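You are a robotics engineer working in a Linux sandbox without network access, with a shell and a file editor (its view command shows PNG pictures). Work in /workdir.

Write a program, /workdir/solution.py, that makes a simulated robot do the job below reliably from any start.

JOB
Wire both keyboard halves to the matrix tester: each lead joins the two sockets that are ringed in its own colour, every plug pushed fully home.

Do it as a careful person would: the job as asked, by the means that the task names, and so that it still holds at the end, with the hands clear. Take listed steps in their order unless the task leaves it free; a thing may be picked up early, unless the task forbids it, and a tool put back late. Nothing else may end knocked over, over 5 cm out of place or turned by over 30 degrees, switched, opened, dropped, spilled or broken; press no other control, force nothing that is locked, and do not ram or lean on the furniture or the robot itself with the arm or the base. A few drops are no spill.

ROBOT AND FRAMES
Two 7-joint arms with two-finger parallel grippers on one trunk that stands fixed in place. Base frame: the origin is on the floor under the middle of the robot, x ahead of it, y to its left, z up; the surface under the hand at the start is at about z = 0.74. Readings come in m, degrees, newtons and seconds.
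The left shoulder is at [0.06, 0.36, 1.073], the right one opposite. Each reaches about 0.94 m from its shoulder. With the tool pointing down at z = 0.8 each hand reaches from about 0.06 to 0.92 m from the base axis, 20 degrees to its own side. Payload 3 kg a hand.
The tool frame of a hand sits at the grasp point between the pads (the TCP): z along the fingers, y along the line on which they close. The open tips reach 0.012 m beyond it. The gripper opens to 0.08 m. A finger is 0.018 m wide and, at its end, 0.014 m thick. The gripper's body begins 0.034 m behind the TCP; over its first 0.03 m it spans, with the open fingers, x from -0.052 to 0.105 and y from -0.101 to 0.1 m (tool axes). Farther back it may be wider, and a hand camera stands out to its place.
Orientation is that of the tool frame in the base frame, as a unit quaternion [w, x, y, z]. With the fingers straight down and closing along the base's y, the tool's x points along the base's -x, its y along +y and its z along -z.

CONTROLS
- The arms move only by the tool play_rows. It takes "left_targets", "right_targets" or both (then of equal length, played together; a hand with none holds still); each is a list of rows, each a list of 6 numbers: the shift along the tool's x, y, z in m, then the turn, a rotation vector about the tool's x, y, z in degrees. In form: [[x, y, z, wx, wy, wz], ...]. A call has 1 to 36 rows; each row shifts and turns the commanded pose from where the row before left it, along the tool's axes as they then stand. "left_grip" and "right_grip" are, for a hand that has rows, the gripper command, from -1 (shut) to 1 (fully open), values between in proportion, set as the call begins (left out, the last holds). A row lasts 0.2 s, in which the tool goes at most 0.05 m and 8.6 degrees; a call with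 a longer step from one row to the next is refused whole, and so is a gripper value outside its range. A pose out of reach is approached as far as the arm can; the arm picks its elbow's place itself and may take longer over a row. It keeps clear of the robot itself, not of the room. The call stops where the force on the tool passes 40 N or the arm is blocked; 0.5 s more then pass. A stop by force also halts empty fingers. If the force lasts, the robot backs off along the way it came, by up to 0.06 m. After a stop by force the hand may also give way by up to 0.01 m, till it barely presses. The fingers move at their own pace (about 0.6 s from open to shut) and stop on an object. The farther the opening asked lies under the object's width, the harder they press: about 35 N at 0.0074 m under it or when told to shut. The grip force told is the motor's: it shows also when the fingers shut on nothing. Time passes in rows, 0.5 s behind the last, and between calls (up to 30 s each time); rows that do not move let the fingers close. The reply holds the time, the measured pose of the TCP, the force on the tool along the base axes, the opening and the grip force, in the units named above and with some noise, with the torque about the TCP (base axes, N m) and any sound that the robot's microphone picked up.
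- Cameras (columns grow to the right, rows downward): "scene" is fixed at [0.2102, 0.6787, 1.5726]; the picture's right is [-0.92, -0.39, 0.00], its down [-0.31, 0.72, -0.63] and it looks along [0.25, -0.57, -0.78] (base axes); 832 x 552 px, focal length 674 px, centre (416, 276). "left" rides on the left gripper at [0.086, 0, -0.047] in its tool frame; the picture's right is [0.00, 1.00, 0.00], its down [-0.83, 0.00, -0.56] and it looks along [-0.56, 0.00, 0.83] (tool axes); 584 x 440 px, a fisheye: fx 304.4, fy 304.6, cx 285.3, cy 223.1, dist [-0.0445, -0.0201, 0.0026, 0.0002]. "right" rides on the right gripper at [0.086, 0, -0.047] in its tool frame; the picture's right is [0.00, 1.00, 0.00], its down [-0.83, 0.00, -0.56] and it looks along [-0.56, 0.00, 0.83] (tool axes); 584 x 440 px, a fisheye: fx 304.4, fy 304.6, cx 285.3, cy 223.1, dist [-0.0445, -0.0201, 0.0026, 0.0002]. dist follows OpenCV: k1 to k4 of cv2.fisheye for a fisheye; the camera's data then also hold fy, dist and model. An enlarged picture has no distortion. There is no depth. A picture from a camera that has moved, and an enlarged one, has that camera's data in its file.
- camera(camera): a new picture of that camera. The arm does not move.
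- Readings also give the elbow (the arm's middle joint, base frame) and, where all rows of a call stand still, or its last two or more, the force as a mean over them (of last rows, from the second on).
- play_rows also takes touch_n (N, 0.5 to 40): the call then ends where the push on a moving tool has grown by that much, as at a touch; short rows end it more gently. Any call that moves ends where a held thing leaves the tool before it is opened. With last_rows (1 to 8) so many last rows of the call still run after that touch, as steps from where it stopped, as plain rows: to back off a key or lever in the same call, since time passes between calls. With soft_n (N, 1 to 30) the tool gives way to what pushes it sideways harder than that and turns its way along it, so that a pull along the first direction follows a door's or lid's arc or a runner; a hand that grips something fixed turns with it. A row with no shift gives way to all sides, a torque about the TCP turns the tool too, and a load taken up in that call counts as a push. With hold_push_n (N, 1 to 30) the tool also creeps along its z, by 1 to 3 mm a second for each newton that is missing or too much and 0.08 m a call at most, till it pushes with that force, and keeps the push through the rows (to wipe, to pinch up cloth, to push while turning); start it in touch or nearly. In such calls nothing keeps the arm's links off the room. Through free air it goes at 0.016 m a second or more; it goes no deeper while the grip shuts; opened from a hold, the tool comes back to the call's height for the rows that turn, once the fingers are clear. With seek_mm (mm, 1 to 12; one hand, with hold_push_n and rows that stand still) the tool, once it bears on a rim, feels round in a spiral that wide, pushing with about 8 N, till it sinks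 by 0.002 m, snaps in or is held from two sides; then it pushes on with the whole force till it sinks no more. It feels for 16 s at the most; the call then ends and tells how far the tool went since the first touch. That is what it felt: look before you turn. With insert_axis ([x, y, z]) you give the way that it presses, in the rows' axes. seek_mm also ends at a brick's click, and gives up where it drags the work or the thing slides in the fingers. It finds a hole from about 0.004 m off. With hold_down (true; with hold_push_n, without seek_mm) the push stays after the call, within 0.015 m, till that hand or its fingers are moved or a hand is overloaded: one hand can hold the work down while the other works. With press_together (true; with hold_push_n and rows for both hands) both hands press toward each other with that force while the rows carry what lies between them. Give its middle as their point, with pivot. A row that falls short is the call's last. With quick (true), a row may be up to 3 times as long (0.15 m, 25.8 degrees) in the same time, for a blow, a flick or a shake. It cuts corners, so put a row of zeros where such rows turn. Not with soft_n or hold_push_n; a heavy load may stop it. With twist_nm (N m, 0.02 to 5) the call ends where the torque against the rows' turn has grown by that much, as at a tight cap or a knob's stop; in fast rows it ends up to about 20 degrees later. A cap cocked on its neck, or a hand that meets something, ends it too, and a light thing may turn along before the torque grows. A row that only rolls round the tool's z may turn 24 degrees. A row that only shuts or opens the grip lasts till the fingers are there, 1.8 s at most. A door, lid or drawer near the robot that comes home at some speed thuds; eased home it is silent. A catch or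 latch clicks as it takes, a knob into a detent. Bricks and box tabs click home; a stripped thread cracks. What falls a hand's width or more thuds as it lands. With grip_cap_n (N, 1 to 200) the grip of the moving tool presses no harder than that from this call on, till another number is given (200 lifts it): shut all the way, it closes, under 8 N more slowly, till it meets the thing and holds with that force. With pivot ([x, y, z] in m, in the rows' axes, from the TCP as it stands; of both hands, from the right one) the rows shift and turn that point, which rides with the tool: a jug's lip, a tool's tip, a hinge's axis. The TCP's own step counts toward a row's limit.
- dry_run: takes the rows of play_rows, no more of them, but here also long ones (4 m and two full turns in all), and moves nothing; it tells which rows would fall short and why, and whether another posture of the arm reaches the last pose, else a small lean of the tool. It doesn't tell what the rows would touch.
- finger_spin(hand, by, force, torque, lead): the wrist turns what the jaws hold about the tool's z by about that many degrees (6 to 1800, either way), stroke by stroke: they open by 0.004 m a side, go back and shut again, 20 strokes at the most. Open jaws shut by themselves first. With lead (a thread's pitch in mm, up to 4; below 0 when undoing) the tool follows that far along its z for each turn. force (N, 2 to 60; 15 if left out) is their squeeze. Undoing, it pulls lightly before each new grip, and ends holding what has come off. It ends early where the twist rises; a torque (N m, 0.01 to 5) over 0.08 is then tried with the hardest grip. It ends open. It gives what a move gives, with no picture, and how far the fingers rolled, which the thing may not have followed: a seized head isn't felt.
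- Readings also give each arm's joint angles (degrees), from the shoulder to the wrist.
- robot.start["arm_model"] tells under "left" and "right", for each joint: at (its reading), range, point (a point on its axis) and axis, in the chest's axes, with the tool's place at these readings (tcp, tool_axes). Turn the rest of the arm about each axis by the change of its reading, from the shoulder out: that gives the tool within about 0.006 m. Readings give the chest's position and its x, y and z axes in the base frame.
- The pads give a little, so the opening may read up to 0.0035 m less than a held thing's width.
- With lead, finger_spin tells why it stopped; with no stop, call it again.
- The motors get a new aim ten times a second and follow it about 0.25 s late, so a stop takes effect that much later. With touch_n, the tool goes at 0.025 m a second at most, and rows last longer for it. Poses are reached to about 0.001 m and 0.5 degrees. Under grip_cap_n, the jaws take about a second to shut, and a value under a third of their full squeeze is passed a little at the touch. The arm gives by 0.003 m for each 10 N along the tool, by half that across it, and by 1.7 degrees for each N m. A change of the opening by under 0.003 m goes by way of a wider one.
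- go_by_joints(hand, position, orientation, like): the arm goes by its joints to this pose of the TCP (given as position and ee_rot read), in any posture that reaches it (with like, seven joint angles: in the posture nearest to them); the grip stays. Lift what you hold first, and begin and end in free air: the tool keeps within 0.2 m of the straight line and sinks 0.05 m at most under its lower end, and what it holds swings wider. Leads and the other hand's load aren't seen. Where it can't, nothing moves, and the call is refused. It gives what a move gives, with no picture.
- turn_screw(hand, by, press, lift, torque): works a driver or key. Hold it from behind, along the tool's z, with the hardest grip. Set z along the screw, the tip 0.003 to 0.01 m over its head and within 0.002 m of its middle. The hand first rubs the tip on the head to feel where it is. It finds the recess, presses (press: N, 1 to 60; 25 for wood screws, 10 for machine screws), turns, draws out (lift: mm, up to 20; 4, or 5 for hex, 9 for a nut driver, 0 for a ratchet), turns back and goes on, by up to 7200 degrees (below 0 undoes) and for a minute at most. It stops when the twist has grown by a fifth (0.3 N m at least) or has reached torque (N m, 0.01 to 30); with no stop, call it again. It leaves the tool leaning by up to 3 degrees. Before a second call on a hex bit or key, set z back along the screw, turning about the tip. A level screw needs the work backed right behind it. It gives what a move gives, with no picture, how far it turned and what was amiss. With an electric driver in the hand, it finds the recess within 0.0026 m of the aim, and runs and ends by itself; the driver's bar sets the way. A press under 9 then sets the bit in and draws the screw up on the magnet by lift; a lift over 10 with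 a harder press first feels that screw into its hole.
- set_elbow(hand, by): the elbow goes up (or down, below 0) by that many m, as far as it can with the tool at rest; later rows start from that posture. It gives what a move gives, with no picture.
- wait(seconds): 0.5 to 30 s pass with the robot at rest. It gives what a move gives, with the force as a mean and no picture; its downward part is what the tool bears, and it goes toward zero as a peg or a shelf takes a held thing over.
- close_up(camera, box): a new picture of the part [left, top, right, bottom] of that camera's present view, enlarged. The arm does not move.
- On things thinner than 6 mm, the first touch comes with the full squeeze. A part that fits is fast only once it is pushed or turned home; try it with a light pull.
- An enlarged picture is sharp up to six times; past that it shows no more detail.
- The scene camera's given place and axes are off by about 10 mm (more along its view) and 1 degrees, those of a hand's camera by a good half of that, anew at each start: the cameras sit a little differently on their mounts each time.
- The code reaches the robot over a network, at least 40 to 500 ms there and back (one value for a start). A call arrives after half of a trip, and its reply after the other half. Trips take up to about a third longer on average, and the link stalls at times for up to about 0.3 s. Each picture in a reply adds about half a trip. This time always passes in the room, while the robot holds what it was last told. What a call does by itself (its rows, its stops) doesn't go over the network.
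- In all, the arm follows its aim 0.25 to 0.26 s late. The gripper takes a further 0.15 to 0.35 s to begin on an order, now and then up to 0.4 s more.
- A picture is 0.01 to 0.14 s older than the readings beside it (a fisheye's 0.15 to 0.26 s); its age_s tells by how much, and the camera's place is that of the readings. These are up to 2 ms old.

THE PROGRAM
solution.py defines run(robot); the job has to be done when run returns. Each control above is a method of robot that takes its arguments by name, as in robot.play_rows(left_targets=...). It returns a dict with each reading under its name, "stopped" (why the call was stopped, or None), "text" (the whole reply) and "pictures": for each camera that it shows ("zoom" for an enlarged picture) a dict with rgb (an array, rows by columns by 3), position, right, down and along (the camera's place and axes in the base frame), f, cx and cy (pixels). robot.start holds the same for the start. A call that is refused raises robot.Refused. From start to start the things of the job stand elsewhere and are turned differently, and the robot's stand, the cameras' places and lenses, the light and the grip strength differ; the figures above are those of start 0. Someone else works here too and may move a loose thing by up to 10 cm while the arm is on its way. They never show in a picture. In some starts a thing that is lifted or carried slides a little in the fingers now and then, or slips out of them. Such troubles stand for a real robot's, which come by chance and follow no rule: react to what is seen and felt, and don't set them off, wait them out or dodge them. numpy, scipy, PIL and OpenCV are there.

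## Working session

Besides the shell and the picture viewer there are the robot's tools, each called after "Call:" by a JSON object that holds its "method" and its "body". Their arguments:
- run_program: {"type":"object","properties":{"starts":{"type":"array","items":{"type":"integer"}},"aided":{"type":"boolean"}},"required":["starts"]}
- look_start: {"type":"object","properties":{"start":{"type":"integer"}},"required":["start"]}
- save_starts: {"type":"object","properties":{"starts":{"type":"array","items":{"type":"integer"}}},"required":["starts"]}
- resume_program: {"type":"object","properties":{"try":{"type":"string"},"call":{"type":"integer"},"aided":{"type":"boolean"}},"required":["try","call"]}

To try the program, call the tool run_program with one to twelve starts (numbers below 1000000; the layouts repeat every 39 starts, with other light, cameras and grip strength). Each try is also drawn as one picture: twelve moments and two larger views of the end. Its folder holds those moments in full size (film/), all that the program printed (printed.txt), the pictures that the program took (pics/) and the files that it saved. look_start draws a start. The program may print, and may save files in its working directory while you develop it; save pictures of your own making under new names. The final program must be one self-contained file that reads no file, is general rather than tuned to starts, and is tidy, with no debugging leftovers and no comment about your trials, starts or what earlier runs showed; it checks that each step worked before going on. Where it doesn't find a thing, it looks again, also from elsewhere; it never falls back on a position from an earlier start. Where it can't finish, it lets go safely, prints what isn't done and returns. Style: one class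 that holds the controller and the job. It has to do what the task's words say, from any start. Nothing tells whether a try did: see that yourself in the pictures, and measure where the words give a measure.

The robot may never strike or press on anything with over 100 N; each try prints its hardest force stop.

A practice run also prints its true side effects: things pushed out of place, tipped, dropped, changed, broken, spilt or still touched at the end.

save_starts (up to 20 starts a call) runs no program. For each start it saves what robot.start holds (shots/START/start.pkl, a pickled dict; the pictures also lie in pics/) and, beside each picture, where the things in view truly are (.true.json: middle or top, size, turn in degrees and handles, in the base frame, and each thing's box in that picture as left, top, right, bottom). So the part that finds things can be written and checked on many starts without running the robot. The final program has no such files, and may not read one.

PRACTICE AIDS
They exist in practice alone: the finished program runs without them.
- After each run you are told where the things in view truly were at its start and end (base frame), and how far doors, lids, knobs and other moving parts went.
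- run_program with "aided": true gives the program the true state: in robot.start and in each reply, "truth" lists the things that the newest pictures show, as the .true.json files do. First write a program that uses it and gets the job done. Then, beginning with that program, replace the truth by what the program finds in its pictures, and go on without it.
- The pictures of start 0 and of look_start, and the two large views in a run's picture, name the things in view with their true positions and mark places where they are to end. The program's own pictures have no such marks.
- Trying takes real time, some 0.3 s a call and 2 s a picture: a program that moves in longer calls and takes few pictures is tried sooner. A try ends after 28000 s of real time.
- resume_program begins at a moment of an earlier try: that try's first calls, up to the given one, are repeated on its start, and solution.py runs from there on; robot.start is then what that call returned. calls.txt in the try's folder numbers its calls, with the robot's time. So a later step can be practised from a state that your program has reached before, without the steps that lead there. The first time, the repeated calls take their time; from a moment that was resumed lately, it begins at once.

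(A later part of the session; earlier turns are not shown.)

```bash
cd /workdir && python3 summ.py 015 && wc -l src/*.py && cat src/a_head.py
```

```text
015_start78 (0.67,-0.05) t=1011 n=632 ey-0.394#490 tk 22 tries ok held>=0.79 gap -0.2..0.8/16 [#243 FAULT slide -3.8 0.5 -7] [#302 FAULT fetch] [#340 FAULT drop at (0.5313 -0.4440 1.1403 -95.8 -0.0 0.0)] thud#341 [#343 carry the plug has left the fingers] [#393 FAULT slide 1.5 0.9 2] [#553 FAULT drop at (0.4070 -0.3918 0.8403 -94.0 -0.2 -0.1)] thud#554 [#556 carry the plug has left the fingers]
015_start80 (0.67,0.05) t=1144 n=749 ey-0.448#328 tk 25 tries 11116111121111111 held>=0.63 gap -0.8..0.2/16 [#176 FAULT slide -4.8 1.8 7] [#228 insert the plug does not go in] [#307 FAULT fetch] STOP:park#327 [#327 park the right hand did not get there] STOP:park#331 [#331 park the right hand did not get there] STOP:park#335 [#335 park the right hand did not get there] [#348 pick the hand met something on its way down] [#420 FAULT drop at (0.4151 0.4172 0.8400 94.2 0.2 -0.2)] thud#421 [#423 carry the plug has left the fingers] [#435 FAULT slide -3.3 2.8 3] [#508 FAULT slide 0.3 0.8 8] [#526 FAULT drop at (0.6156 -0.0576 0.8500 69.8 -4.8 0.0)] [#529 carry the plug has left the fingers] [#576 FAULT slide -3.5 2.5 6] [#583 FAULT drop at (0.5833 -0.2759 0.8400 -50.9 -0.1 0.1)] thud#584 [#586 carry the plug has left the fingers]
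015_start81 (0.57,0.05) t=1079 n=665 ey-0.371#2 tk 27 tries 11111111121111011 held>=0.42 gap -0.2..0.8/16 [#94 FAULT slide -3.0 0.4 -7] [#298 FAULT slide 3.4 2.6 10] [#318 FAULT fetch] [#353 FAULT slide 4.4 2.0 4] [#547 FAULT drop at (0.3640 -0.0898 1.1401 128.4 0.3 0.0)] thud#548 [#550 carry the plug has left the fingers] [#565 FAULT slide 4.7 1.2 7] [#584 home_pose the plug is not seen well between the fingers]
015_start83 (0.62,0.05) t=1186 n=617 ey-0.373#485 tk 17 tries 1111112111111211 held>=0.77 gap -0.6..0.8/16 [#299 FAULT fetch] [#309 FAULT slide -2.0 1.9 1] [#332 FAULT slide 2.3 0.1 9] [#401 FAULT drop at (0.4835 -0.1325 1.1402 92.5 0.1 0.0)] thud#402 [#404 carry the plug has left the fingers] [#516 FAULT slide -3.4 1.3 2]
015_start86 (0.77,-0.05) t=1289 n=785 ey-0.524#291 tk 30 tries 1111112111111111 held>=0.83 gap -0.4..9.0/32 [#199 FAULT drop at (0.6327 0.1010 1.1402 75.5 -0.3 0.0)] thud#200 [#202 carry the plug has left the fingers] [#265 FAULT fetch] [#282 FAULT drop at (0.5626 0.0101 0.8002 -86.3 14.1 0.0)] [#371 FAULT drop at (0.5877 0.3432 0.9902 84.4 10.5 0.0)] [#374 carry the plug has left the fingers] [#387 FAULT slide -3.9 1.9 -2] [#402 FAULT drop at (0.7137 -0.0149 0.8502 -61.7 9.9 0.0)] thud#403 SHORT:carry#405 [#405 carry the plug has left the fingers] [#412 pick the plug is out of reach] [#418 pick the plug is out of reach] [#428 pick the left hand did not get there] [#441 pick the fingers did not close on one plug] [#525 FAULT drop at (0.5798 -0.3902 1.1402 56.3 0.0 0.0)] thud#526 [#528 carry the plug has left the fingers] [#542 FAULT slide -0.5 0.6 2] [#577 FAULT slide 3.6 2.6 10] [#697 FAULT drop at (0.5711 0.1024 1.1402 66.9 -0.2 0.0)] thud#698 [#700 carry the plug has left the fingers]
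015_start88 (0.57,-0.05) t=1893 n=1262 ey-0.398#501 tk 36 tries ok11 held>=0.62 gap -0.8..9.0/64 [#56 FAULT slide -0.3 2.0 1] [#103 FAULT drop at (0.4328 -0.1509 0.8400 59.2 0.2 -0.0)] thud#104 [#106 carry the plug has left the fingers] [#119 FAULT slide -4.6 1.9 -7] [#224 FAULT drop at (0.4609 0.3851 0.9900 98.9 -0.1 0.0)] [#227 carry the plug has left the fingers] [#237 pick the plug does not lie as it was seen] [#243 FAULT fetch] [#331 pick the plug does not lie as it was seen] [#344 FAULT slide -0.9 0.7 -4] [#407 pick the hand met something on its way down] [#416 pick something is in the fingers' way] [#433 pick the left hand did not get there] [#451 pick the left hand did not get there] [#469 pick the left hand did not get there] [#486 pick the plug does not lie as it was seen] [#567 FAULT slide 2.2 0.5 3] [#664 FAULT drop at (0.3610 -0.1062 0.8400 94.6 0.3 0.3)] thud#665 [#667 carry the plug has left the fingers] [#763 pick the left hand did not get there] [#780 pick the plug does not lie as it was seen] [#797 pick the plug does not lie as it was seen] [#814 pick the plug does not lie as it was seen] [#833 pick the hand met something on its way down] [#849 pick the plug does not lie as it was seen] [#866 pick the plug does not lie as it was seen] [#883 pick the plug does not lie as it was seen] [#900 pick the plug does not lie as it was seen] [#918 pick the left hand did not get there] [#936 pick the plug does not lie as it was seen] [#956 pick the hand met something on its way down] [#972 pick the plug does not lie as it was seen] [#991 pick the hand met something on its way down] [#1027 pick the plug does not lie as it was seen] [#1044 pick the plug does not lie as it was seen] STOP:pick#1065 [#1066 pick the fingers did not close on one plug] [#1076 pick the hand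 met something on its way down] [#1085 pick the hand met something on its way down] [#1102 pick the hand met something on its way down] STOP:carry#1124 [#1124 carry the left hand did not get there] STOP:let_go#1126 unplug#1206 unplug#1225
015_start93 (0.52,0.00) t=986 n=636 ey-0.403#421 tk 30 tries ok held>=0.87 gap -0.6..0.2/16 [#156 FAULT slide 0.2 1.8 3] [#304 FAULT fetch] [#343 FAULT drop at (0.3126 0.0046 0.8398 -91.7 -0.2 0.3)] thud#344 [#346 carry the plug has left the fingers] [#485 FAULT slide 4.4 2.7 -6] [#587 FAULT drop at (0.3097 0.0079 0.8398 112.5 -0.1 0.1)] thud#588 [#590 carry the plug has left the fingers]
015_start94 (0.77,-0.05) t=1921 n=1316 ey-0.382#1113 tk 28 tries 11111111111111 held>=0.86 gap -0.8..9.0/64 [#131 FAULT slide -2.6 1.6 5] [#144 FAULT drop at (0.6502 0.0417 0.9801 57.8 -0.0 0.0)] thud#145 [#147 carry the plug has left the fingers] [#171 FAULT drop at (0.6875 0.1009 0.9101 57.8 0.1 0.0)] thud#172 [#174 carry the plug has left the fingers] [#188 FAULT slide 1.9 0.9 9] [#256 FAULT drop at (0.6020 0.0392 1.1401 61.8 0.3 0.0)] thud#257 [#259 carry the plug has left the fingers] [#264 FAULT fetch] [#419 FAULT drop at (0.6505 -0.1266 0.8401 82.2 -0.1 0.1)] thud#420 [#422 carry the plug has left the fingers] [#441 FAULT drop at (0.5925 -0.3645 1.1401 59.8 -0.0 0.0)] thud#442 [#444 carry the plug has left the fingers] [#464 FAULT drop at (0.6314 -0.4908 1.1401 -74.2 -0.2 0.0)] thud#465 [#467 carry the plug has left the fingers] [#479 FAULT slide -4.5 0.9 11] [#541 FAULT slide -4.7 0.6 0] [#667 pick the hand met something on its way down] [#689 pick the fingers did not close on one plug] [#701 wire_one no plug can be taken] [#713 wire_one no plug can be taken] [#725 wire_one no plug can be taken] [#758 wire_one no plug can be taken] [#771 wire_one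 no plug can be taken] [#783 wire_one no plug can be taken] [#795 wire_one no plug can be taken] [#807 wire_one no plug can be taken] [#819 wire_one no plug can be taken] [#831 wire_one no plug can be taken] [#843 wire_one no plug can be taken] [#855 wire_one no plug can be taken] [#867 wire_one no plug can be taken] [#879 wire_one no plug can be taken] [#891 wire_one no plug can be taken] [#903 wire_one no plug can be taken] [#915 wire_one no plug can be taken] [#948 wire_one no plug can be taken] [#961 wire_one no plug can be taken] [#973 wire_one no plug can be taken] [#985 wire_one no plug can be taken] [#997 wire_one no plug can be taken] [#1009 wire_one no plug can be taken] [#1021 wire_one no plug can be taken] [#1033 wire_one no plug can be taken] [#1045 wire_one no plug can be taken] [#1057 wire_one no plug can be taken] [#1069 wire_one no plug can be taken] [#1081 wire_one no plug can be taken] [#1093 wire_one no plug can be taken] [#1104 survey the right hand did not get there] [#1137 wire_one no plug can be taken] [#1150 wire_one no plug can be taken] [#1162 wire_one no plug can be taken] [#1174 wire_one no plug can be taken] [#1186 wire_one no plug can be taken] [#1198 wire_one no plug can be taken] [#1210 wire_one no plug can be taken] [#1222 wire_one no plug can be taken] [#1234 wire_one no plug can be taken] [#1246 wire_one no plug can be taken] [#1258 wire_one no plug can be taken] [#1270 wire_one no plug can be taken] [#1282 wire_one no plug can be taken] [#1294 wire_one no plug can be taken]
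   76 src/a_head.py
  377 src/b_vision.py
  156 src/c_plan.py
  502 src/d_job.py
   45 src/y_faults.py
   95 src/z_dev.py
 1251 total
"""Wire both keyboard halves to the matrix tester.

Each hand camera finds the row of sockets and calibrates itself on it.  Each lead is then
lifted clear by one plug, laid down with its other plug on a free spot, and plugged in one end
after the other.  Lengths are in metres and angles in degrees.  A pose is a position of the TCP
with the tool's (yaw, pitch, roll).  Bench coordinates are (u, d, h): to the left along the row
of sockets from its middle, out from the boxes' front, and up from the table.
"""
import contextlib
import itertools
from types import SimpleNamespace as Record

import cv2
import numpy as np
from scipy import ndimage
from scipy.optimize import least_squares, linear_sum_assignment
from scipy.spatial.transform import Rotation

# The robot.
SIDE = {"left": 1, "right": -1}
SHOULDER = np.array([0.06, 0.36, 1.073])
WRIST_BACK, WRIST_ASIDE, SHORTEST_ARM, LONGEST_ARM = 0.207, 0.088, 0.22, 0.712
WRIST_MIDDLE, WRIST_RANGE, REACH_ACROSS = -45, 164, 0.22
STIFFNESS = 3300
CAMERA_IN_TOOL = np.array([0.086, 0.0, -0.047])
FINGER_TIP, FINGER_WIDTH, FINGER_THICKNESS = 0.012, 0.018, 0.014
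# Points on the palm, the block before it, the camera and the fingers, in the tool frame.
UNDERSIDE = np.array(
    [(x, y, -0.034) for x in np.linspace(-0.022, 0.022, 7) for y in np.linspace(-0.102, 0.102, 35)]
    + [(x, y, -0.046) for x in (-0.052, -0.04) for y in (-0.022, 0, 0.022)]
    + [(x, y, -0.036) for x in (0.07, 0.112) for y in (-0.016, 0.016)]
    + [(x, side * y, z) for x in (-0.009, 0.009) for side in (-1, 1)
       for y, z in ((0.01, 0.012), (0.024, 0.012), (0.026, -0.006), (0.037, -0.025))])
UP = np.array([0.0, 0.0, 1.0])

# The tester and the two fixtures.
TABLE_Z = 0.74
SOCKET_U = np.array([315, 279, 243, 207, 129, 93, 57, 21,
                     -21, -57, -93, -129, -207, -243, -279, -315]) / 1000
SOCKET_H, RING_RADIUS = 0.038, 0.012
BOX_H, BOX_U, LABEL_D = 0.058, 0.342, -0.0105
KEYS_H, KEYS_U, KEYS_D = 0.077, 0.185, -0.03
WALL_U = -0.595

# The leads.  A plug's nose is the front of its barrel, where the pin begins.
PIN, BARREL, BARREL_RADIUS, CABLE_RADIUS = 0.014, 0.026, 0.0059, 0.0018
# A plug's edges as seen from behind: (distance behind the nose, radius, turn toward the camera).
FRONT_ARC = [(0.001, BARREL_RADIUS, turn) for turn in (15, 30, 45, 58, 70, 83)]
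SLEEVE_FOOT = [(0.028, 0.0038, turn) for turn in (20, 40, 60, 80)]
REAR_OUTLINE = [(0.026, 0.0055, -23), (0.026, 0.0055, -34), (0.026, 0.0055, -44),
                (0.0325, 0.0032, 0), (0.034, 0.003, 0), (0.0355, 0.00275, 0),
                (0.036, 0.0026, -15), (0.036, 0.0026, -30)]
COLOURS = ("red", "orange", "yellow", "green", "blue", "purple", "pink", "white")
WHITE = COLOURS.index("white")
# Their (R, G, B) as multiples of the table's colour, up to brightness.
TINTS = np.array([[3.0, 1, 0.9], [2.05, 1, 0.41], [1.34, 1, 0.27], [0.52, 1, 0.57],
                  [0.66, 1, 1.62], [1.68, 1, 1.82], [1.82, 1, 1.13], [1.15, 1, 0.895]])
PLUG_MATCH, HELD_MATCH = 0.63, 0.45

# The way of working.
PARKED = np.array([0.40, 0.38, 1.08, 0, 0, 0])
OPENING, GRIP_BEHIND_NOSE, SHORTEST_NOSE = 0.019, 0.016, 0.012
TABLE_CLEARANCE, SHALLOWEST_GRIP, SOUND_GRIP = 0.0017, 0.0002, 0.003
TRAVEL_H, HANG_H, STANDOFF = 0.10, 0.40, 0.036
LANDING_REACH, TAIL_REACH, LOOPS_D = 0.335, 0.282, 0.2
# The TCP while a hanging lead is laid down: (distance from where its tail lands, height).
LAYING = [(0.08, HANG_H), (0.12, 0.30), (0.20, 0.24), (0.27, 0.17), (0.32, 0.11)]
# Looks at the rings: the camera's (bearing, dip, distance) and the tool's (yaw, pitch).
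RING_LOOKS = [(0, 45, 0.25, 0, 0), (30, 55, 0.22, 75, -10), (0, 35, 0.2, 0, 25),
              (0, 40, 0.17, 0, 10), (-30, 55, 0.22, -75, -10), (0, 55, 0.22, 0, -20)]
# Looks at the table: the camera's (u, d), with u counted toward the hand's own side.
TABLE_LOOKS = [(0.2, 0.17), (0.02, 0.21), (0.36, 0.13)]
# Where the pin is tried, one place after the other: (aside, up) from the socket's middle.
HOLE_SEARCH = [(0, 0), (0, 0), (0, 0.0015), (0, -0.0015), (0.0015, 0), (-0.0015, 0)]
# Parts of a hand camera's picture.
BETWEEN_FINGERS, FOUR_SOCKETS = [198, 245, 373, 420], [160, 180, 410, 330]
```

```bash
cd /workdir && cat src/d_job.py
```

```text
# ---------------------------------------------------------------------------- the job

class Setback(Exception):
    """A step did not work out."""


class Wiring:
    """The controller and the job.  One hand works at a time, while the other is parked."""

    def __init__(self, robot):
        self.robot = robot
        self.readings = dict(robot.start)
        self.hand = "right"
        self.aim = np.zeros(6)
        self.aim = self.pose()
        self.held = None
        self.snapped = False
        self.mount = {hand: np.zeros(6) for hand in SIDE}
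        self.table = {}
        self.bench = None
        self.sockets = []
        self.tried = []

    # ------------------------------------------------------------------------ moving and seeing

    def call(self, control, **arguments):
        reply = getattr(self.robot, control)(**arguments)
        self.readings.update(reply)
        self.snapped |= "snap" in reply["text"]
        return reply

    def reading(self, name):
        return self.readings[f"{self.hand}_{name}"]

    def pose(self):
        """The measured pose, with its yaw counted the way the wrist has turned."""
        w, x, y, z = self.reading("ee_rot")
        yaw, roll, lean = Rotation.from_quat([x, y, z, w]).as_euler("ZXY", degrees=True)
        near = self.aim[3:]
        return np.r_[self.reading("position"), near + wrap([yaw, 180 - lean, roll] - near)]

    def play(self, pose, step=0.04, still=0, opening=None, **guard):
        """Moves straight to a pose near by; tells whether the hand got there without a stop."""
        guard[self.hand + "_targets"] = make_rows(make_path([self.aim, pose], step, 8)
                                                  + [pose] * still)
        if opening is not None:
            guard[self.hand + "_grip"] = opening / 0.04 - 1
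        reply = self.call("play_rows", **guard)
        self.aim = pose
        if reply["stopped"] or "out of reach" in reply["text"]:
            self.aim = self.pose()
            return False
        return True

    def move(self, *poses, step=0.04, still=0, **options):
        """Moves through free air leg by leg, and checks that the hand keeps what it holds."""
        legs = make_path([self.aim, *poses], min(30 * step, 0.16), 64)[1:]
        for leg in legs:
            self.spare_wall()
            free = self.play(leg, step, still * (leg is legs[-1]), **options)
            if self.held and self.reading("width") < BARREL_RADIUS:
                self.held = None
                raise Setback("the plug has left the fingers")
            miss = np.abs(self.pose() - leg)
            if not free or miss[:3].max() > 0.008 or miss[3:].max() > 4:
                self.aim = self.pose()
                raise Setback(f"the {self.hand} hand did not get there")

    def steer(self, pose, **options):
        """A short move that also makes up for the arm's present error."""
        return self.play(self.aim + pose - self.pose(), **options)

    def reaches(self, *poses):
        rows = make_rows(make_path([self.aim, *poses], 0.2, 30))
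        return "fall short" not in self.robot.dry_run(**{self.hand + "_targets": rows})["text"]

    def swing_upper_arm(self, by):
        """Turns the arm's first joint by that much and the third back; the hand stays in place."""
        like = self.reading("joint angles") + by * np.array([1, 0, -1, 0, 0, 0, 0])
        x, y, z, w = Rotation.from_matrix(tool_axes(self.aim[3:])).as_quat()
        with contextlib.suppress(self.robot.Refused):
            if self.call("go_by_joints", hand=self.hand, position=self.aim[:3].tolist(),
                         orientation=[w, x, y, z], like=like.tolist())["stopped"]:
                self.aim = self.pose()

    def spare_wall(self):
        """Keeps the right upper arm from leaning out toward the wall beside it."""
        swing, lean, twist = self.reading("joint angles")[:3]
        wanted = max(np.clip(lean / 2, -15, 15), swing + twist - 25)
        strays = lean < 15 and swing > wanted + 12 or lean > -15 and swing < wanted - 12
        if self.hand == "right" and strays and self.aim[2] > TABLE_Z + 0.9 * TRAVEL_H:
            self.swing_upper_arm(np.clip(wanted - swing, -35, 35))

    def untwist(self):
        """Brings an elbow that has wandered far to one side back over the shoulder."""
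        twist = self.reading("joint angles")[2]
        if abs(twist) > 25:
            self.swing_upper_arm(twist)

    def at_height(self, pose, height):
        return np.r_[pose[:2], self.bench.origin[2] + height, pose[3:]]

    def over_open_table(self, height):
        """The pose at that height nearest to the present one, away from boxes, edge and wall."""
        u, d, _ = to_bench(self.bench, self.aim[:3])
        u = np.clip(u, *sorted(SIDE[self.hand] * np.array([-0.06, 0.44])))
        spot = to_base(self.bench, u, np.clip(d, 0.14, 0.21), height)
        return np.r_[spot, self.aim[3:5], 0]

    def park(self):
        self.move(PARKED * [1, SIDE[self.hand], 1, 1, 1, 1])

    def use(self, hand):
        if hand != self.hand:
            self.park()
            self.hand = hand
            self.aim = self.pose()

    def picture(self, box=None):
        if box:
            picture = self.call("close_up", camera=self.hand, box=box)["pictures"]["zoom"]
        else:
            picture = self.call("camera", camera=self.hand)["pictures"][self.hand]
        return {**picture, "rgb": np.asarray(picture["rgb"], np.float32)}

    def view(self, box=None):
        return read_colours(make_view(self.picture(box), self.mount[self.hand]),
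                            self.table[self.hand])

    # ------------------------------------------------------------------------ finding the sockets

    def find_sockets(self):
        benches, sockets, seen = [], [], []
        for hand, side in SIDE.items():
            socket_u = SOCKET_U[SOCKET_U * side > 0]
            for x, y in ((0.56, 0.15), (0.45, 0.15), (0.65, 0.1), (0.45, 0.3)):
                found = self.attempt(self.calibrate_hand, hand, (x, y * side, 1.05), socket_u)
                if found:
                    break
            else:
                raise Setback(f"the {hand} sockets were not found")
            bench, colours = found
            benches.append(bench)
            seen += [chroma(np.median(colour, 0), self.table[hand]) for colour in colours]
            sockets += [Record(hand=hand, u=u, centre=to_base(bench, u, 0, SOCKET_H), seated=False,
                               tails=[]) for u in socket_u]
        unlike = np.linalg.norm(np.array(seen)[:, None] - np.repeat(TINT_CHROMA, 2, 0), axis=-1)
        for socket, column in zip(sockets, linear_sum_assignment(unlike ** 2)[1]):
            socket.colour = column // 2
        for socket, other in itertools.permutations(sockets, 2):
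            if socket.colour == other.colour:
                socket.mate = other
        left, right = (to_base(bench, side * BOX_U / 2, 0)
                       for bench, side in zip(benches, SIDE.values()))
        self.bench = Record(origin=(left + right) / 2, yaw=bearing(left - right) - 90)
        self.sockets = sockets

    def calibrate_hand(self, hand, lookout, socket_u):
        """Finds the boxes from a lookout, then looks at the rings from several sides."""
        self.use(hand)
        self.move(np.r_[lookout, 0, 0, 0], still=1, opening=0.08)
        bench = find_bench(make_view(self.picture(), np.zeros(6)))
        if not bench:
            raise Setback("the boxes are not in view")
        middle = to_base(bench, socket_u.mean(), 0, SOCKET_H)
        pictures = []
        for way, dip, distance, yaw, pitch in RING_LOOKS:
            camera = middle - distance * heading(bench.yaw + way, -dip)
            self.move(look_pose(camera, bench.yaw + yaw, pitch), still=2)
            pictures.append(self.picture())
        bench, self.mount[hand], colours = calibrate(pictures, bench, socket_u)
        if min(map(len, colours)) < 3:
            raise Setback("not all of the rings were seen well")
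        view = make_view(pictures[-1], self.mount[hand])
        spots = grid(socket_u.mean() + spread(0.12, 0.004), np.arange(0.03, 0.2, 0.004))
        self.table[hand] = np.median(sample(view, view.rgb, to_base(bench, *spots.T)), 0)
        return bench, colours

    # ------------------------------------------------------------------------ choosing a plug

    def seated_u(self):
        return np.array([socket.u for socket in self.sockets if socket.seated])

    def survey(self, hand, u, d):
        """Looks down on the table before the boxes."""
        self.use(hand)
        camera = to_base(self.bench, u * SIDE[hand], d, 0.32)
        self.move(look_pose(camera, self.bench.yaw, -20), still=1, opening=0.08)
        self.untwist()
        limits = sorted(SIDE[hand] * (u + np.array([-0.36, 0.38])))
        return make_chart(self.view(), self.bench, limits, (0.004, 0.33))

    def loose_plugs(self, chart, colour):
        """The plugs of a colour on the chart, but for those that are in their sockets."""
        taken = [project(chart.view, socket.centre - BARREL / 2 * heading(self.bench.yaw))
                 for socket in self.sockets if socket.seated and socket.colour == colour]
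        return [plug for plug in find_plugs(chart, colour)
                if all(np.linalg.norm(project(chart.view, plug.middle) - pixel) > 20
                       for pixel in taken)]

    def choices(self, chart, sockets):
        """The grasps that would fill one of the sockets.  Leads near the boxes come first."""
        choices = []
        for colour in {socket.colour for socket in sockets}:
            plugs = self.loose_plugs(chart, colour)
            lane = chart.ds @ chart.leads[colour].sum(1) / (chart.leads[colour].sum() + 1)
            for socket in (socket for socket in sockets if plugs and socket.colour == colour):
                landing = (None if socket.mate.seated
                           else best_landing(chart, socket, self.seated_u()))
                for plug in plugs:
                    grasp = cheapest(grasps(self.bench, plug, socket, self.seated_u()))
                    if grasp:
                        near = clutter(chart, plug)
                        tries = sum(np.linalg.norm(plug.middle - spot) < 0.01
                                    for spot in self.tried)
                        grasp.landing, grasp.crossed = landing, near.across
                        grasp.fetch = bool(landing) and grasp.hand != socket.hand
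                        grasp.doubtful = near.blocked or tries > 1
                        grasp.cost += (40 * lane + 2 * near.beside + 6 * near.across + 4 * tries
                                       + 30 * grasp.doubtful + (landing.cost if landing else 0))
                        choices.append(grasp)
        return [grasp for grasp in choices if grasp.cost < np.inf]

    def urgent(self, choices):
        """The choices for leads that other leads, once wired, could bury."""
        places = [(grasp.plug.colour, *to_bench(self.bench, grasp.plug.middle))
                  for grasp in choices if not grasp.doubtful]
        safe = {colour for colour, u, d, _ in places if abs(u) > BOX_U or d > LOOPS_D}
        return [grasp for grasp in choices if not grasp.doubtful and grasp.plug.colour not in safe]

    def urgent_and_on_top(self, choices):
        return [grasp for grasp in self.urgent(choices) if not grasp.crossed]

    # ------------------------------------------------------------------------ picking and carrying

    def pick(self, grasp):
        """Takes a lying plug after a closer look."""
        self.tried.append(grasp.plug.middle)
        self.use(grasp.hand)
        above = self.at_height(grasp.pose, TRAVEL_H)
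        if not self.reaches(above, grasp.pose):
            raise Setback("the plug is out of reach")
        self.move(above, still=1, opening=OPENING)
        view = self.view()
        plug = fit_plug(view, grasp.plug.colour, grasp.plug.middle, grasp.plug.yaw, 0.012, 30)
        poses = [other.pose for other in grasps(self.bench, plug, grasp.socket, self.seated_u())
                 if other.hand == self.hand and abs(other.pose[3] - above[3]) < 60]
        if plug.match < PLUG_MATCH or not poses:
            raise Setback("the plug does not lie as it was seen")
        u, d, _ = to_bench(self.bench, plug.middle)
        chart = make_chart(view, self.bench, (u - 0.04, u + 0.04), (d - 0.04, d + 0.04))
        if clutter(chart, plug).blocked and not grasp.doubtful:
            raise Setback("something is in the fingers' way")
        self.come_down(min(poses, key=lambda pose: abs(pose[4] - above[4])))
        self.close_on_plug(plug.middle + BARREL / 2 * heading(plug.yaw), heading(plug.yaw))

    def come_down(self, pose):
        """Lowers the open fingers around a plug, slowly at the end and no farther than a touch."""
        self.move(shifted(pose, 0.012 * UP), step=0.005, touch_n=6)
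        if self.steer(shifted(pose, 0.003 * UP), step=0.002, touch_n=3):
            self.steer(pose, step=0.001, touch_n=3)
        if self.pose()[2] > pose[2] + 2.5 * CABLE_RADIUS:
            raise Setback("the hand met something on its way down")

    def close_on_plug(self, nose, axis):
        """Shuts the fingers on the plug with that nose and axis, and notes how they hold it."""
        if not self.play(self.aim, opening=0):
            self.play(shifted(self.aim, 0.001 * UP), still=3, opening=0)
        if not 0.009 < self.reading("width") < 0.0128:
            raise Setback("the fingers did not close on one plug")
        pose = self.pose()
        centred = tool_axes(pose[3:]) * [1, 0, 1]
        self.held = Record(nose=(nose - pose[:3]) @ centred, axis=unit(axis @ centred))

    def open_fingers(self):
        self.held = None
        self.play(self.aim, opening=OPENING)

    def unplug(self, socket, gap):
        """Draws the plug out of a socket and holds it before that."""
        hold = cheapest(holds(self.bench, socket))
        ahead = heading(self.bench.yaw)
        self.use(hold.hand)
        pose = socket_pose(self.bench, socket, hold.pitch, gap)
        self.move(self.at_height(pose, TRAVEL_H), opening=OPENING)
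        self.come_down(pose)
        try:
            self.close_on_plug(socket.centre - gap * ahead, ahead)
        finally:
            socket.seated = not self.held and self.reading("width") > BARREL_RADIUS
        self.move(shifted(self.aim, (gap - STANDOFF) * ahead), step=0.005)

    def carry(self, socket, landing):
        """Brings the held plug before its socket; a free tail is laid down on the way."""
        pitch = self.aim[4]
        before = socket_pose(self.bench, socket, pitch, STANDOFF)
        self.move(shifted(self.aim, 0.012 * UP), step=0.01)
        if landing:
            path = laying_path(landing.point, landing.yaw, pitch)
            self.move(self.at_height(self.aim, TRAVEL_H), self.over_open_table(HANG_H), path[0],
                      step=0.025, still=4)
            self.move(*path[1:], self.at_height(before, TRAVEL_H), before, step=0.02)
        else:
            slack = 0.02 * unit((socket.mate.centre - self.aim[:3]) * [1, 1, 0])
            self.move(self.at_height(shifted(self.aim, slack), TRAVEL_H),
                      self.at_height(before, TRAVEL_H), before, step=0.025)

    # ------------------------------------------------------------------------ plugging in

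    def insert(self, socket):
        """Plugs in what the hand holds before a socket, and lifts the hand away."""
        ahead, across = heading(self.bench.yaw + np.array([0, 90]))
        for aside, up in HOLE_SEARCH:
            home, nose = self.home_pose(socket)
            home = shifted(home, aside * across + up * UP)
            if self.enter(home):
                if self.press_home(home):
                    socket.seated = True
                    self.open_fingers()
                    self.move(self.at_height(self.aim, TRAVEL_H))
                    return
                if nose < SHORTEST_NOSE and self.way_to(home) < PIN / 2:
                    front = socket.centre - self.way_to(home) * ahead
                    self.open_fingers()
                    self.steer(shifted(self.pose(), (nose - GRIP_BEHIND_NOSE) * ahead), step=0.005)
                    self.close_on_plug(front, ahead)
            self.move(shifted(self.aim, (self.way_to(home) - STANDOFF) * ahead), step=0.006)
        raise Setback("the plug does not go in")

    def home_pose(self, socket):
        """Looks at the held plug: the pose that has it home, and how far its nose stands out."""
        pose = self.pose()
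        axes = tool_axes(pose[3:])
        expected = Record(nose=pose[:3] + axes @ self.held.nose, axis=axes @ self.held.axis)
        plug = fit_held(self.view(BETWEEN_FINGERS), expected)
        if plug.match < HELD_MATCH:
            raise Setback("the plug is not seen well between the fingers")
        nose, axis = (plug.nose - pose[:3]) @ axes, plug.axis @ axes
        level = pose[4] - np.degrees(np.arcsin(plug.axis[2]))
        options = []
        for pitch in np.arange(-9, 23):
            angles = (self.bench.yaw, pitch, 0)
            tip = tool_axes(angles) @ (nose + PIN * axis)
            home = np.r_[socket.centre + PIN * heading(self.bench.yaw) - tip, angles]
            options.append(Record(pose=home, cost=abs(pitch - level) + 2 * strain(self.hand, home)))
        best = cheapest(options)
        if best.cost > 12 or abs(best.pose[4] - level) > 7:
            raise Setback("the plug sits askew between the fingers")
        return best.pose, -nose[0]

    def way_to(self, pose):
        return (pose - self.pose())[:3] @ heading(self.bench.yaw)

    def push(self):
        return -np.dot(self.reading("force"), heading(self.bench.yaw))

    def enter(self, home):
        """Lines the pin up with the hole and eases it in; tells whether it went in."""
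        ahead = heading(self.bench.yaw)
        lined_up = shifted(home, -(PIN + 0.004) * ahead)
        for _ in range(4):
            self.steer(lined_up, step=0.008, touch_n=7)
            if np.linalg.norm(np.cross((lined_up - self.pose())[:3], ahead)) < 0.0006:
                break
        for _ in range(2):
            free = self.steer(shifted(home, (0.005 - PIN) * ahead), step=0.0012, still=2, touch_n=9)
            if self.way_to(home) < PIN - (0.002 if free and self.push() < 7 else 0.004):
                return True
        return False

    def press_home(self, home):
        """Pushes the plug till it has snapped in and bears on the socket, then eases off."""
        ahead = heading(self.bench.yaw)
        self.snapped = False
        self.play(shifted(self.aim, (self.way_to(home) + 0.005) * ahead), step=0.003, still=2)
        for force in (20, 30):
            if not (self.snapped and self.push() > 12):
                self.play(shifted(self.aim, (force - self.push()) / STIFFNESS * ahead), still=2)
        bears = self.push() > 12 and self.way_to(home) < 0.005
        self.play(shifted(self.aim, -max(self.push() - 2, 0) / STIFFNESS * ahead), step=0.003)
        return self.snapped and bears

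    def let_go(self):
        """Lays down what the hand may hold, and lifts the hand clear."""
        if self.held:
            height = max(self.aim[2] - self.bench.origin[2], 0.06)
            with contextlib.suppress(Setback):
                self.move(self.at_height(self.aim, height), self.over_open_table(height),
                          self.over_open_table(0.04), step=0.02)
        if self.held:
            with contextlib.suppress(Setback):
                self.move(self.at_height(self.aim, 0.015), step=0.002, touch_n=3)
        self.open_fingers()
        self.play(shifted(self.aim, max(TABLE_Z + TRAVEL_H - self.aim[2], 0) * UP))

    # ------------------------------------------------------------------------ the whole

    def attempt(self, step, *arguments):
        """Does a step and gives its result; after a setback it lets go and gives None."""
        try:
            return step(*arguments)
        except (Setback, self.robot.Refused) as setback:
            print("Setback:", setback)
            self.let_go()
            return None

    def wire_one(self, hand, select):
        """Goes one plug further on a hand's side; gives False if there is nothing to do."""
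        free = [socket for socket in self.sockets if socket.hand == hand and not socket.seated]
        wanted = [socket for socket in free
                  if socket.mate.seated and len(socket.mate.tails) < 3] or free
        begun = next((socket.mate for socket in wanted if socket.mate.seated), None)
        if not free:
            return False
        charts, choices = [], []
        for look in TABLE_LOOKS:
            charts.append(self.survey(hand, *look))
            choices += self.choices(charts[-1], wanted)
            if select and not begun:
                choices = select(choices)
                if not choices:
                    return False
            grasp = cheapest(choices)
            if grasp and not grasp.doubtful:
                break
        if begun and (not grasp or grasp.doubtful and len(begun.tails) < 3):
            socket, landing = begun, best_landing(charts[0], begun, self.seated_u())
            if landing.cost == np.inf:
                raise Setback("there is no room to lay the lead down")
            self.unplug(socket, 0)
        elif grasp:
            socket, landing = grasp.socket, grasp.landing
            self.pick(grasp)
            if grasp.fetch:
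                self.let_go()
                return True
        else:
            raise Setback("no plug can be taken")
        self.carry(socket, landing)
        self.insert(socket)
        if landing:
            socket.tails.append(landing.tail)
        return True

    def wire_side(self, hand, select=None):
        """Wires the leads on a hand's side, or only those that select leaves to choose from."""
        for _ in range(14):
            if self.attempt(self.wire_one, hand, select) is False:
                return

    def replug(self, socket, gap):
        self.unplug(socket, gap)
        self.insert(socket)

    def inspect(self, hand, u):
        """Looks at four sockets and sees to any plug that is not home; tells if all four were."""
        self.use(hand)
        self.move(look_pose(to_base(self.bench, u, 0.13, 0.17), self.bench.yaw, 0), still=2,
                  opening=0.08)
        view = self.view(FOUR_SOCKETS)
        well = True
        for socket in (socket for socket in self.sockets if abs(socket.u - u) < 0.06):
            gap = seat_gap(view, socket, self.bench.yaw)
            if gap is None or gap > 0.0015:
                well = False
                if socket.seated:
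                    self.attempt(self.replug, socket, gap or 0)
            else:
                socket.seated = True
        return well

    def wire_all(self):
        """Tells whether every plug was seen to be home in the end."""
        self.find_sockets()
        for hand, select in (("right", self.urgent_and_on_top), ("left", self.urgent),
                             ("right", self.urgent)):
            self.wire_side(hand, select)
        for _ in range(4):
            for hand in SIDE:
                self.wire_side(hand)
            if all([self.attempt(self.inspect, hand, SIDE[hand] * u)
                    for hand in reversed(SIDE) for u in (0.261, 0.075)]):
                return True
        return False

    def work(self):
        done = self.attempt(self.wire_all)
        self.attempt(self.park)
        if done:
            print("All eight leads are wired.")
        else:
            wired = {COLOURS[socket.colour] for socket in self.sockets
                     if socket.seated and socket.mate.seated}
            print("The job is not done.  Leads not wired:",
                  ", ".join(colour for colour in COLOURS if colour not in wired)
                  or "none, but not every plug was seen to be home")


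def run(robot):
    Wiring(robot).work()
```

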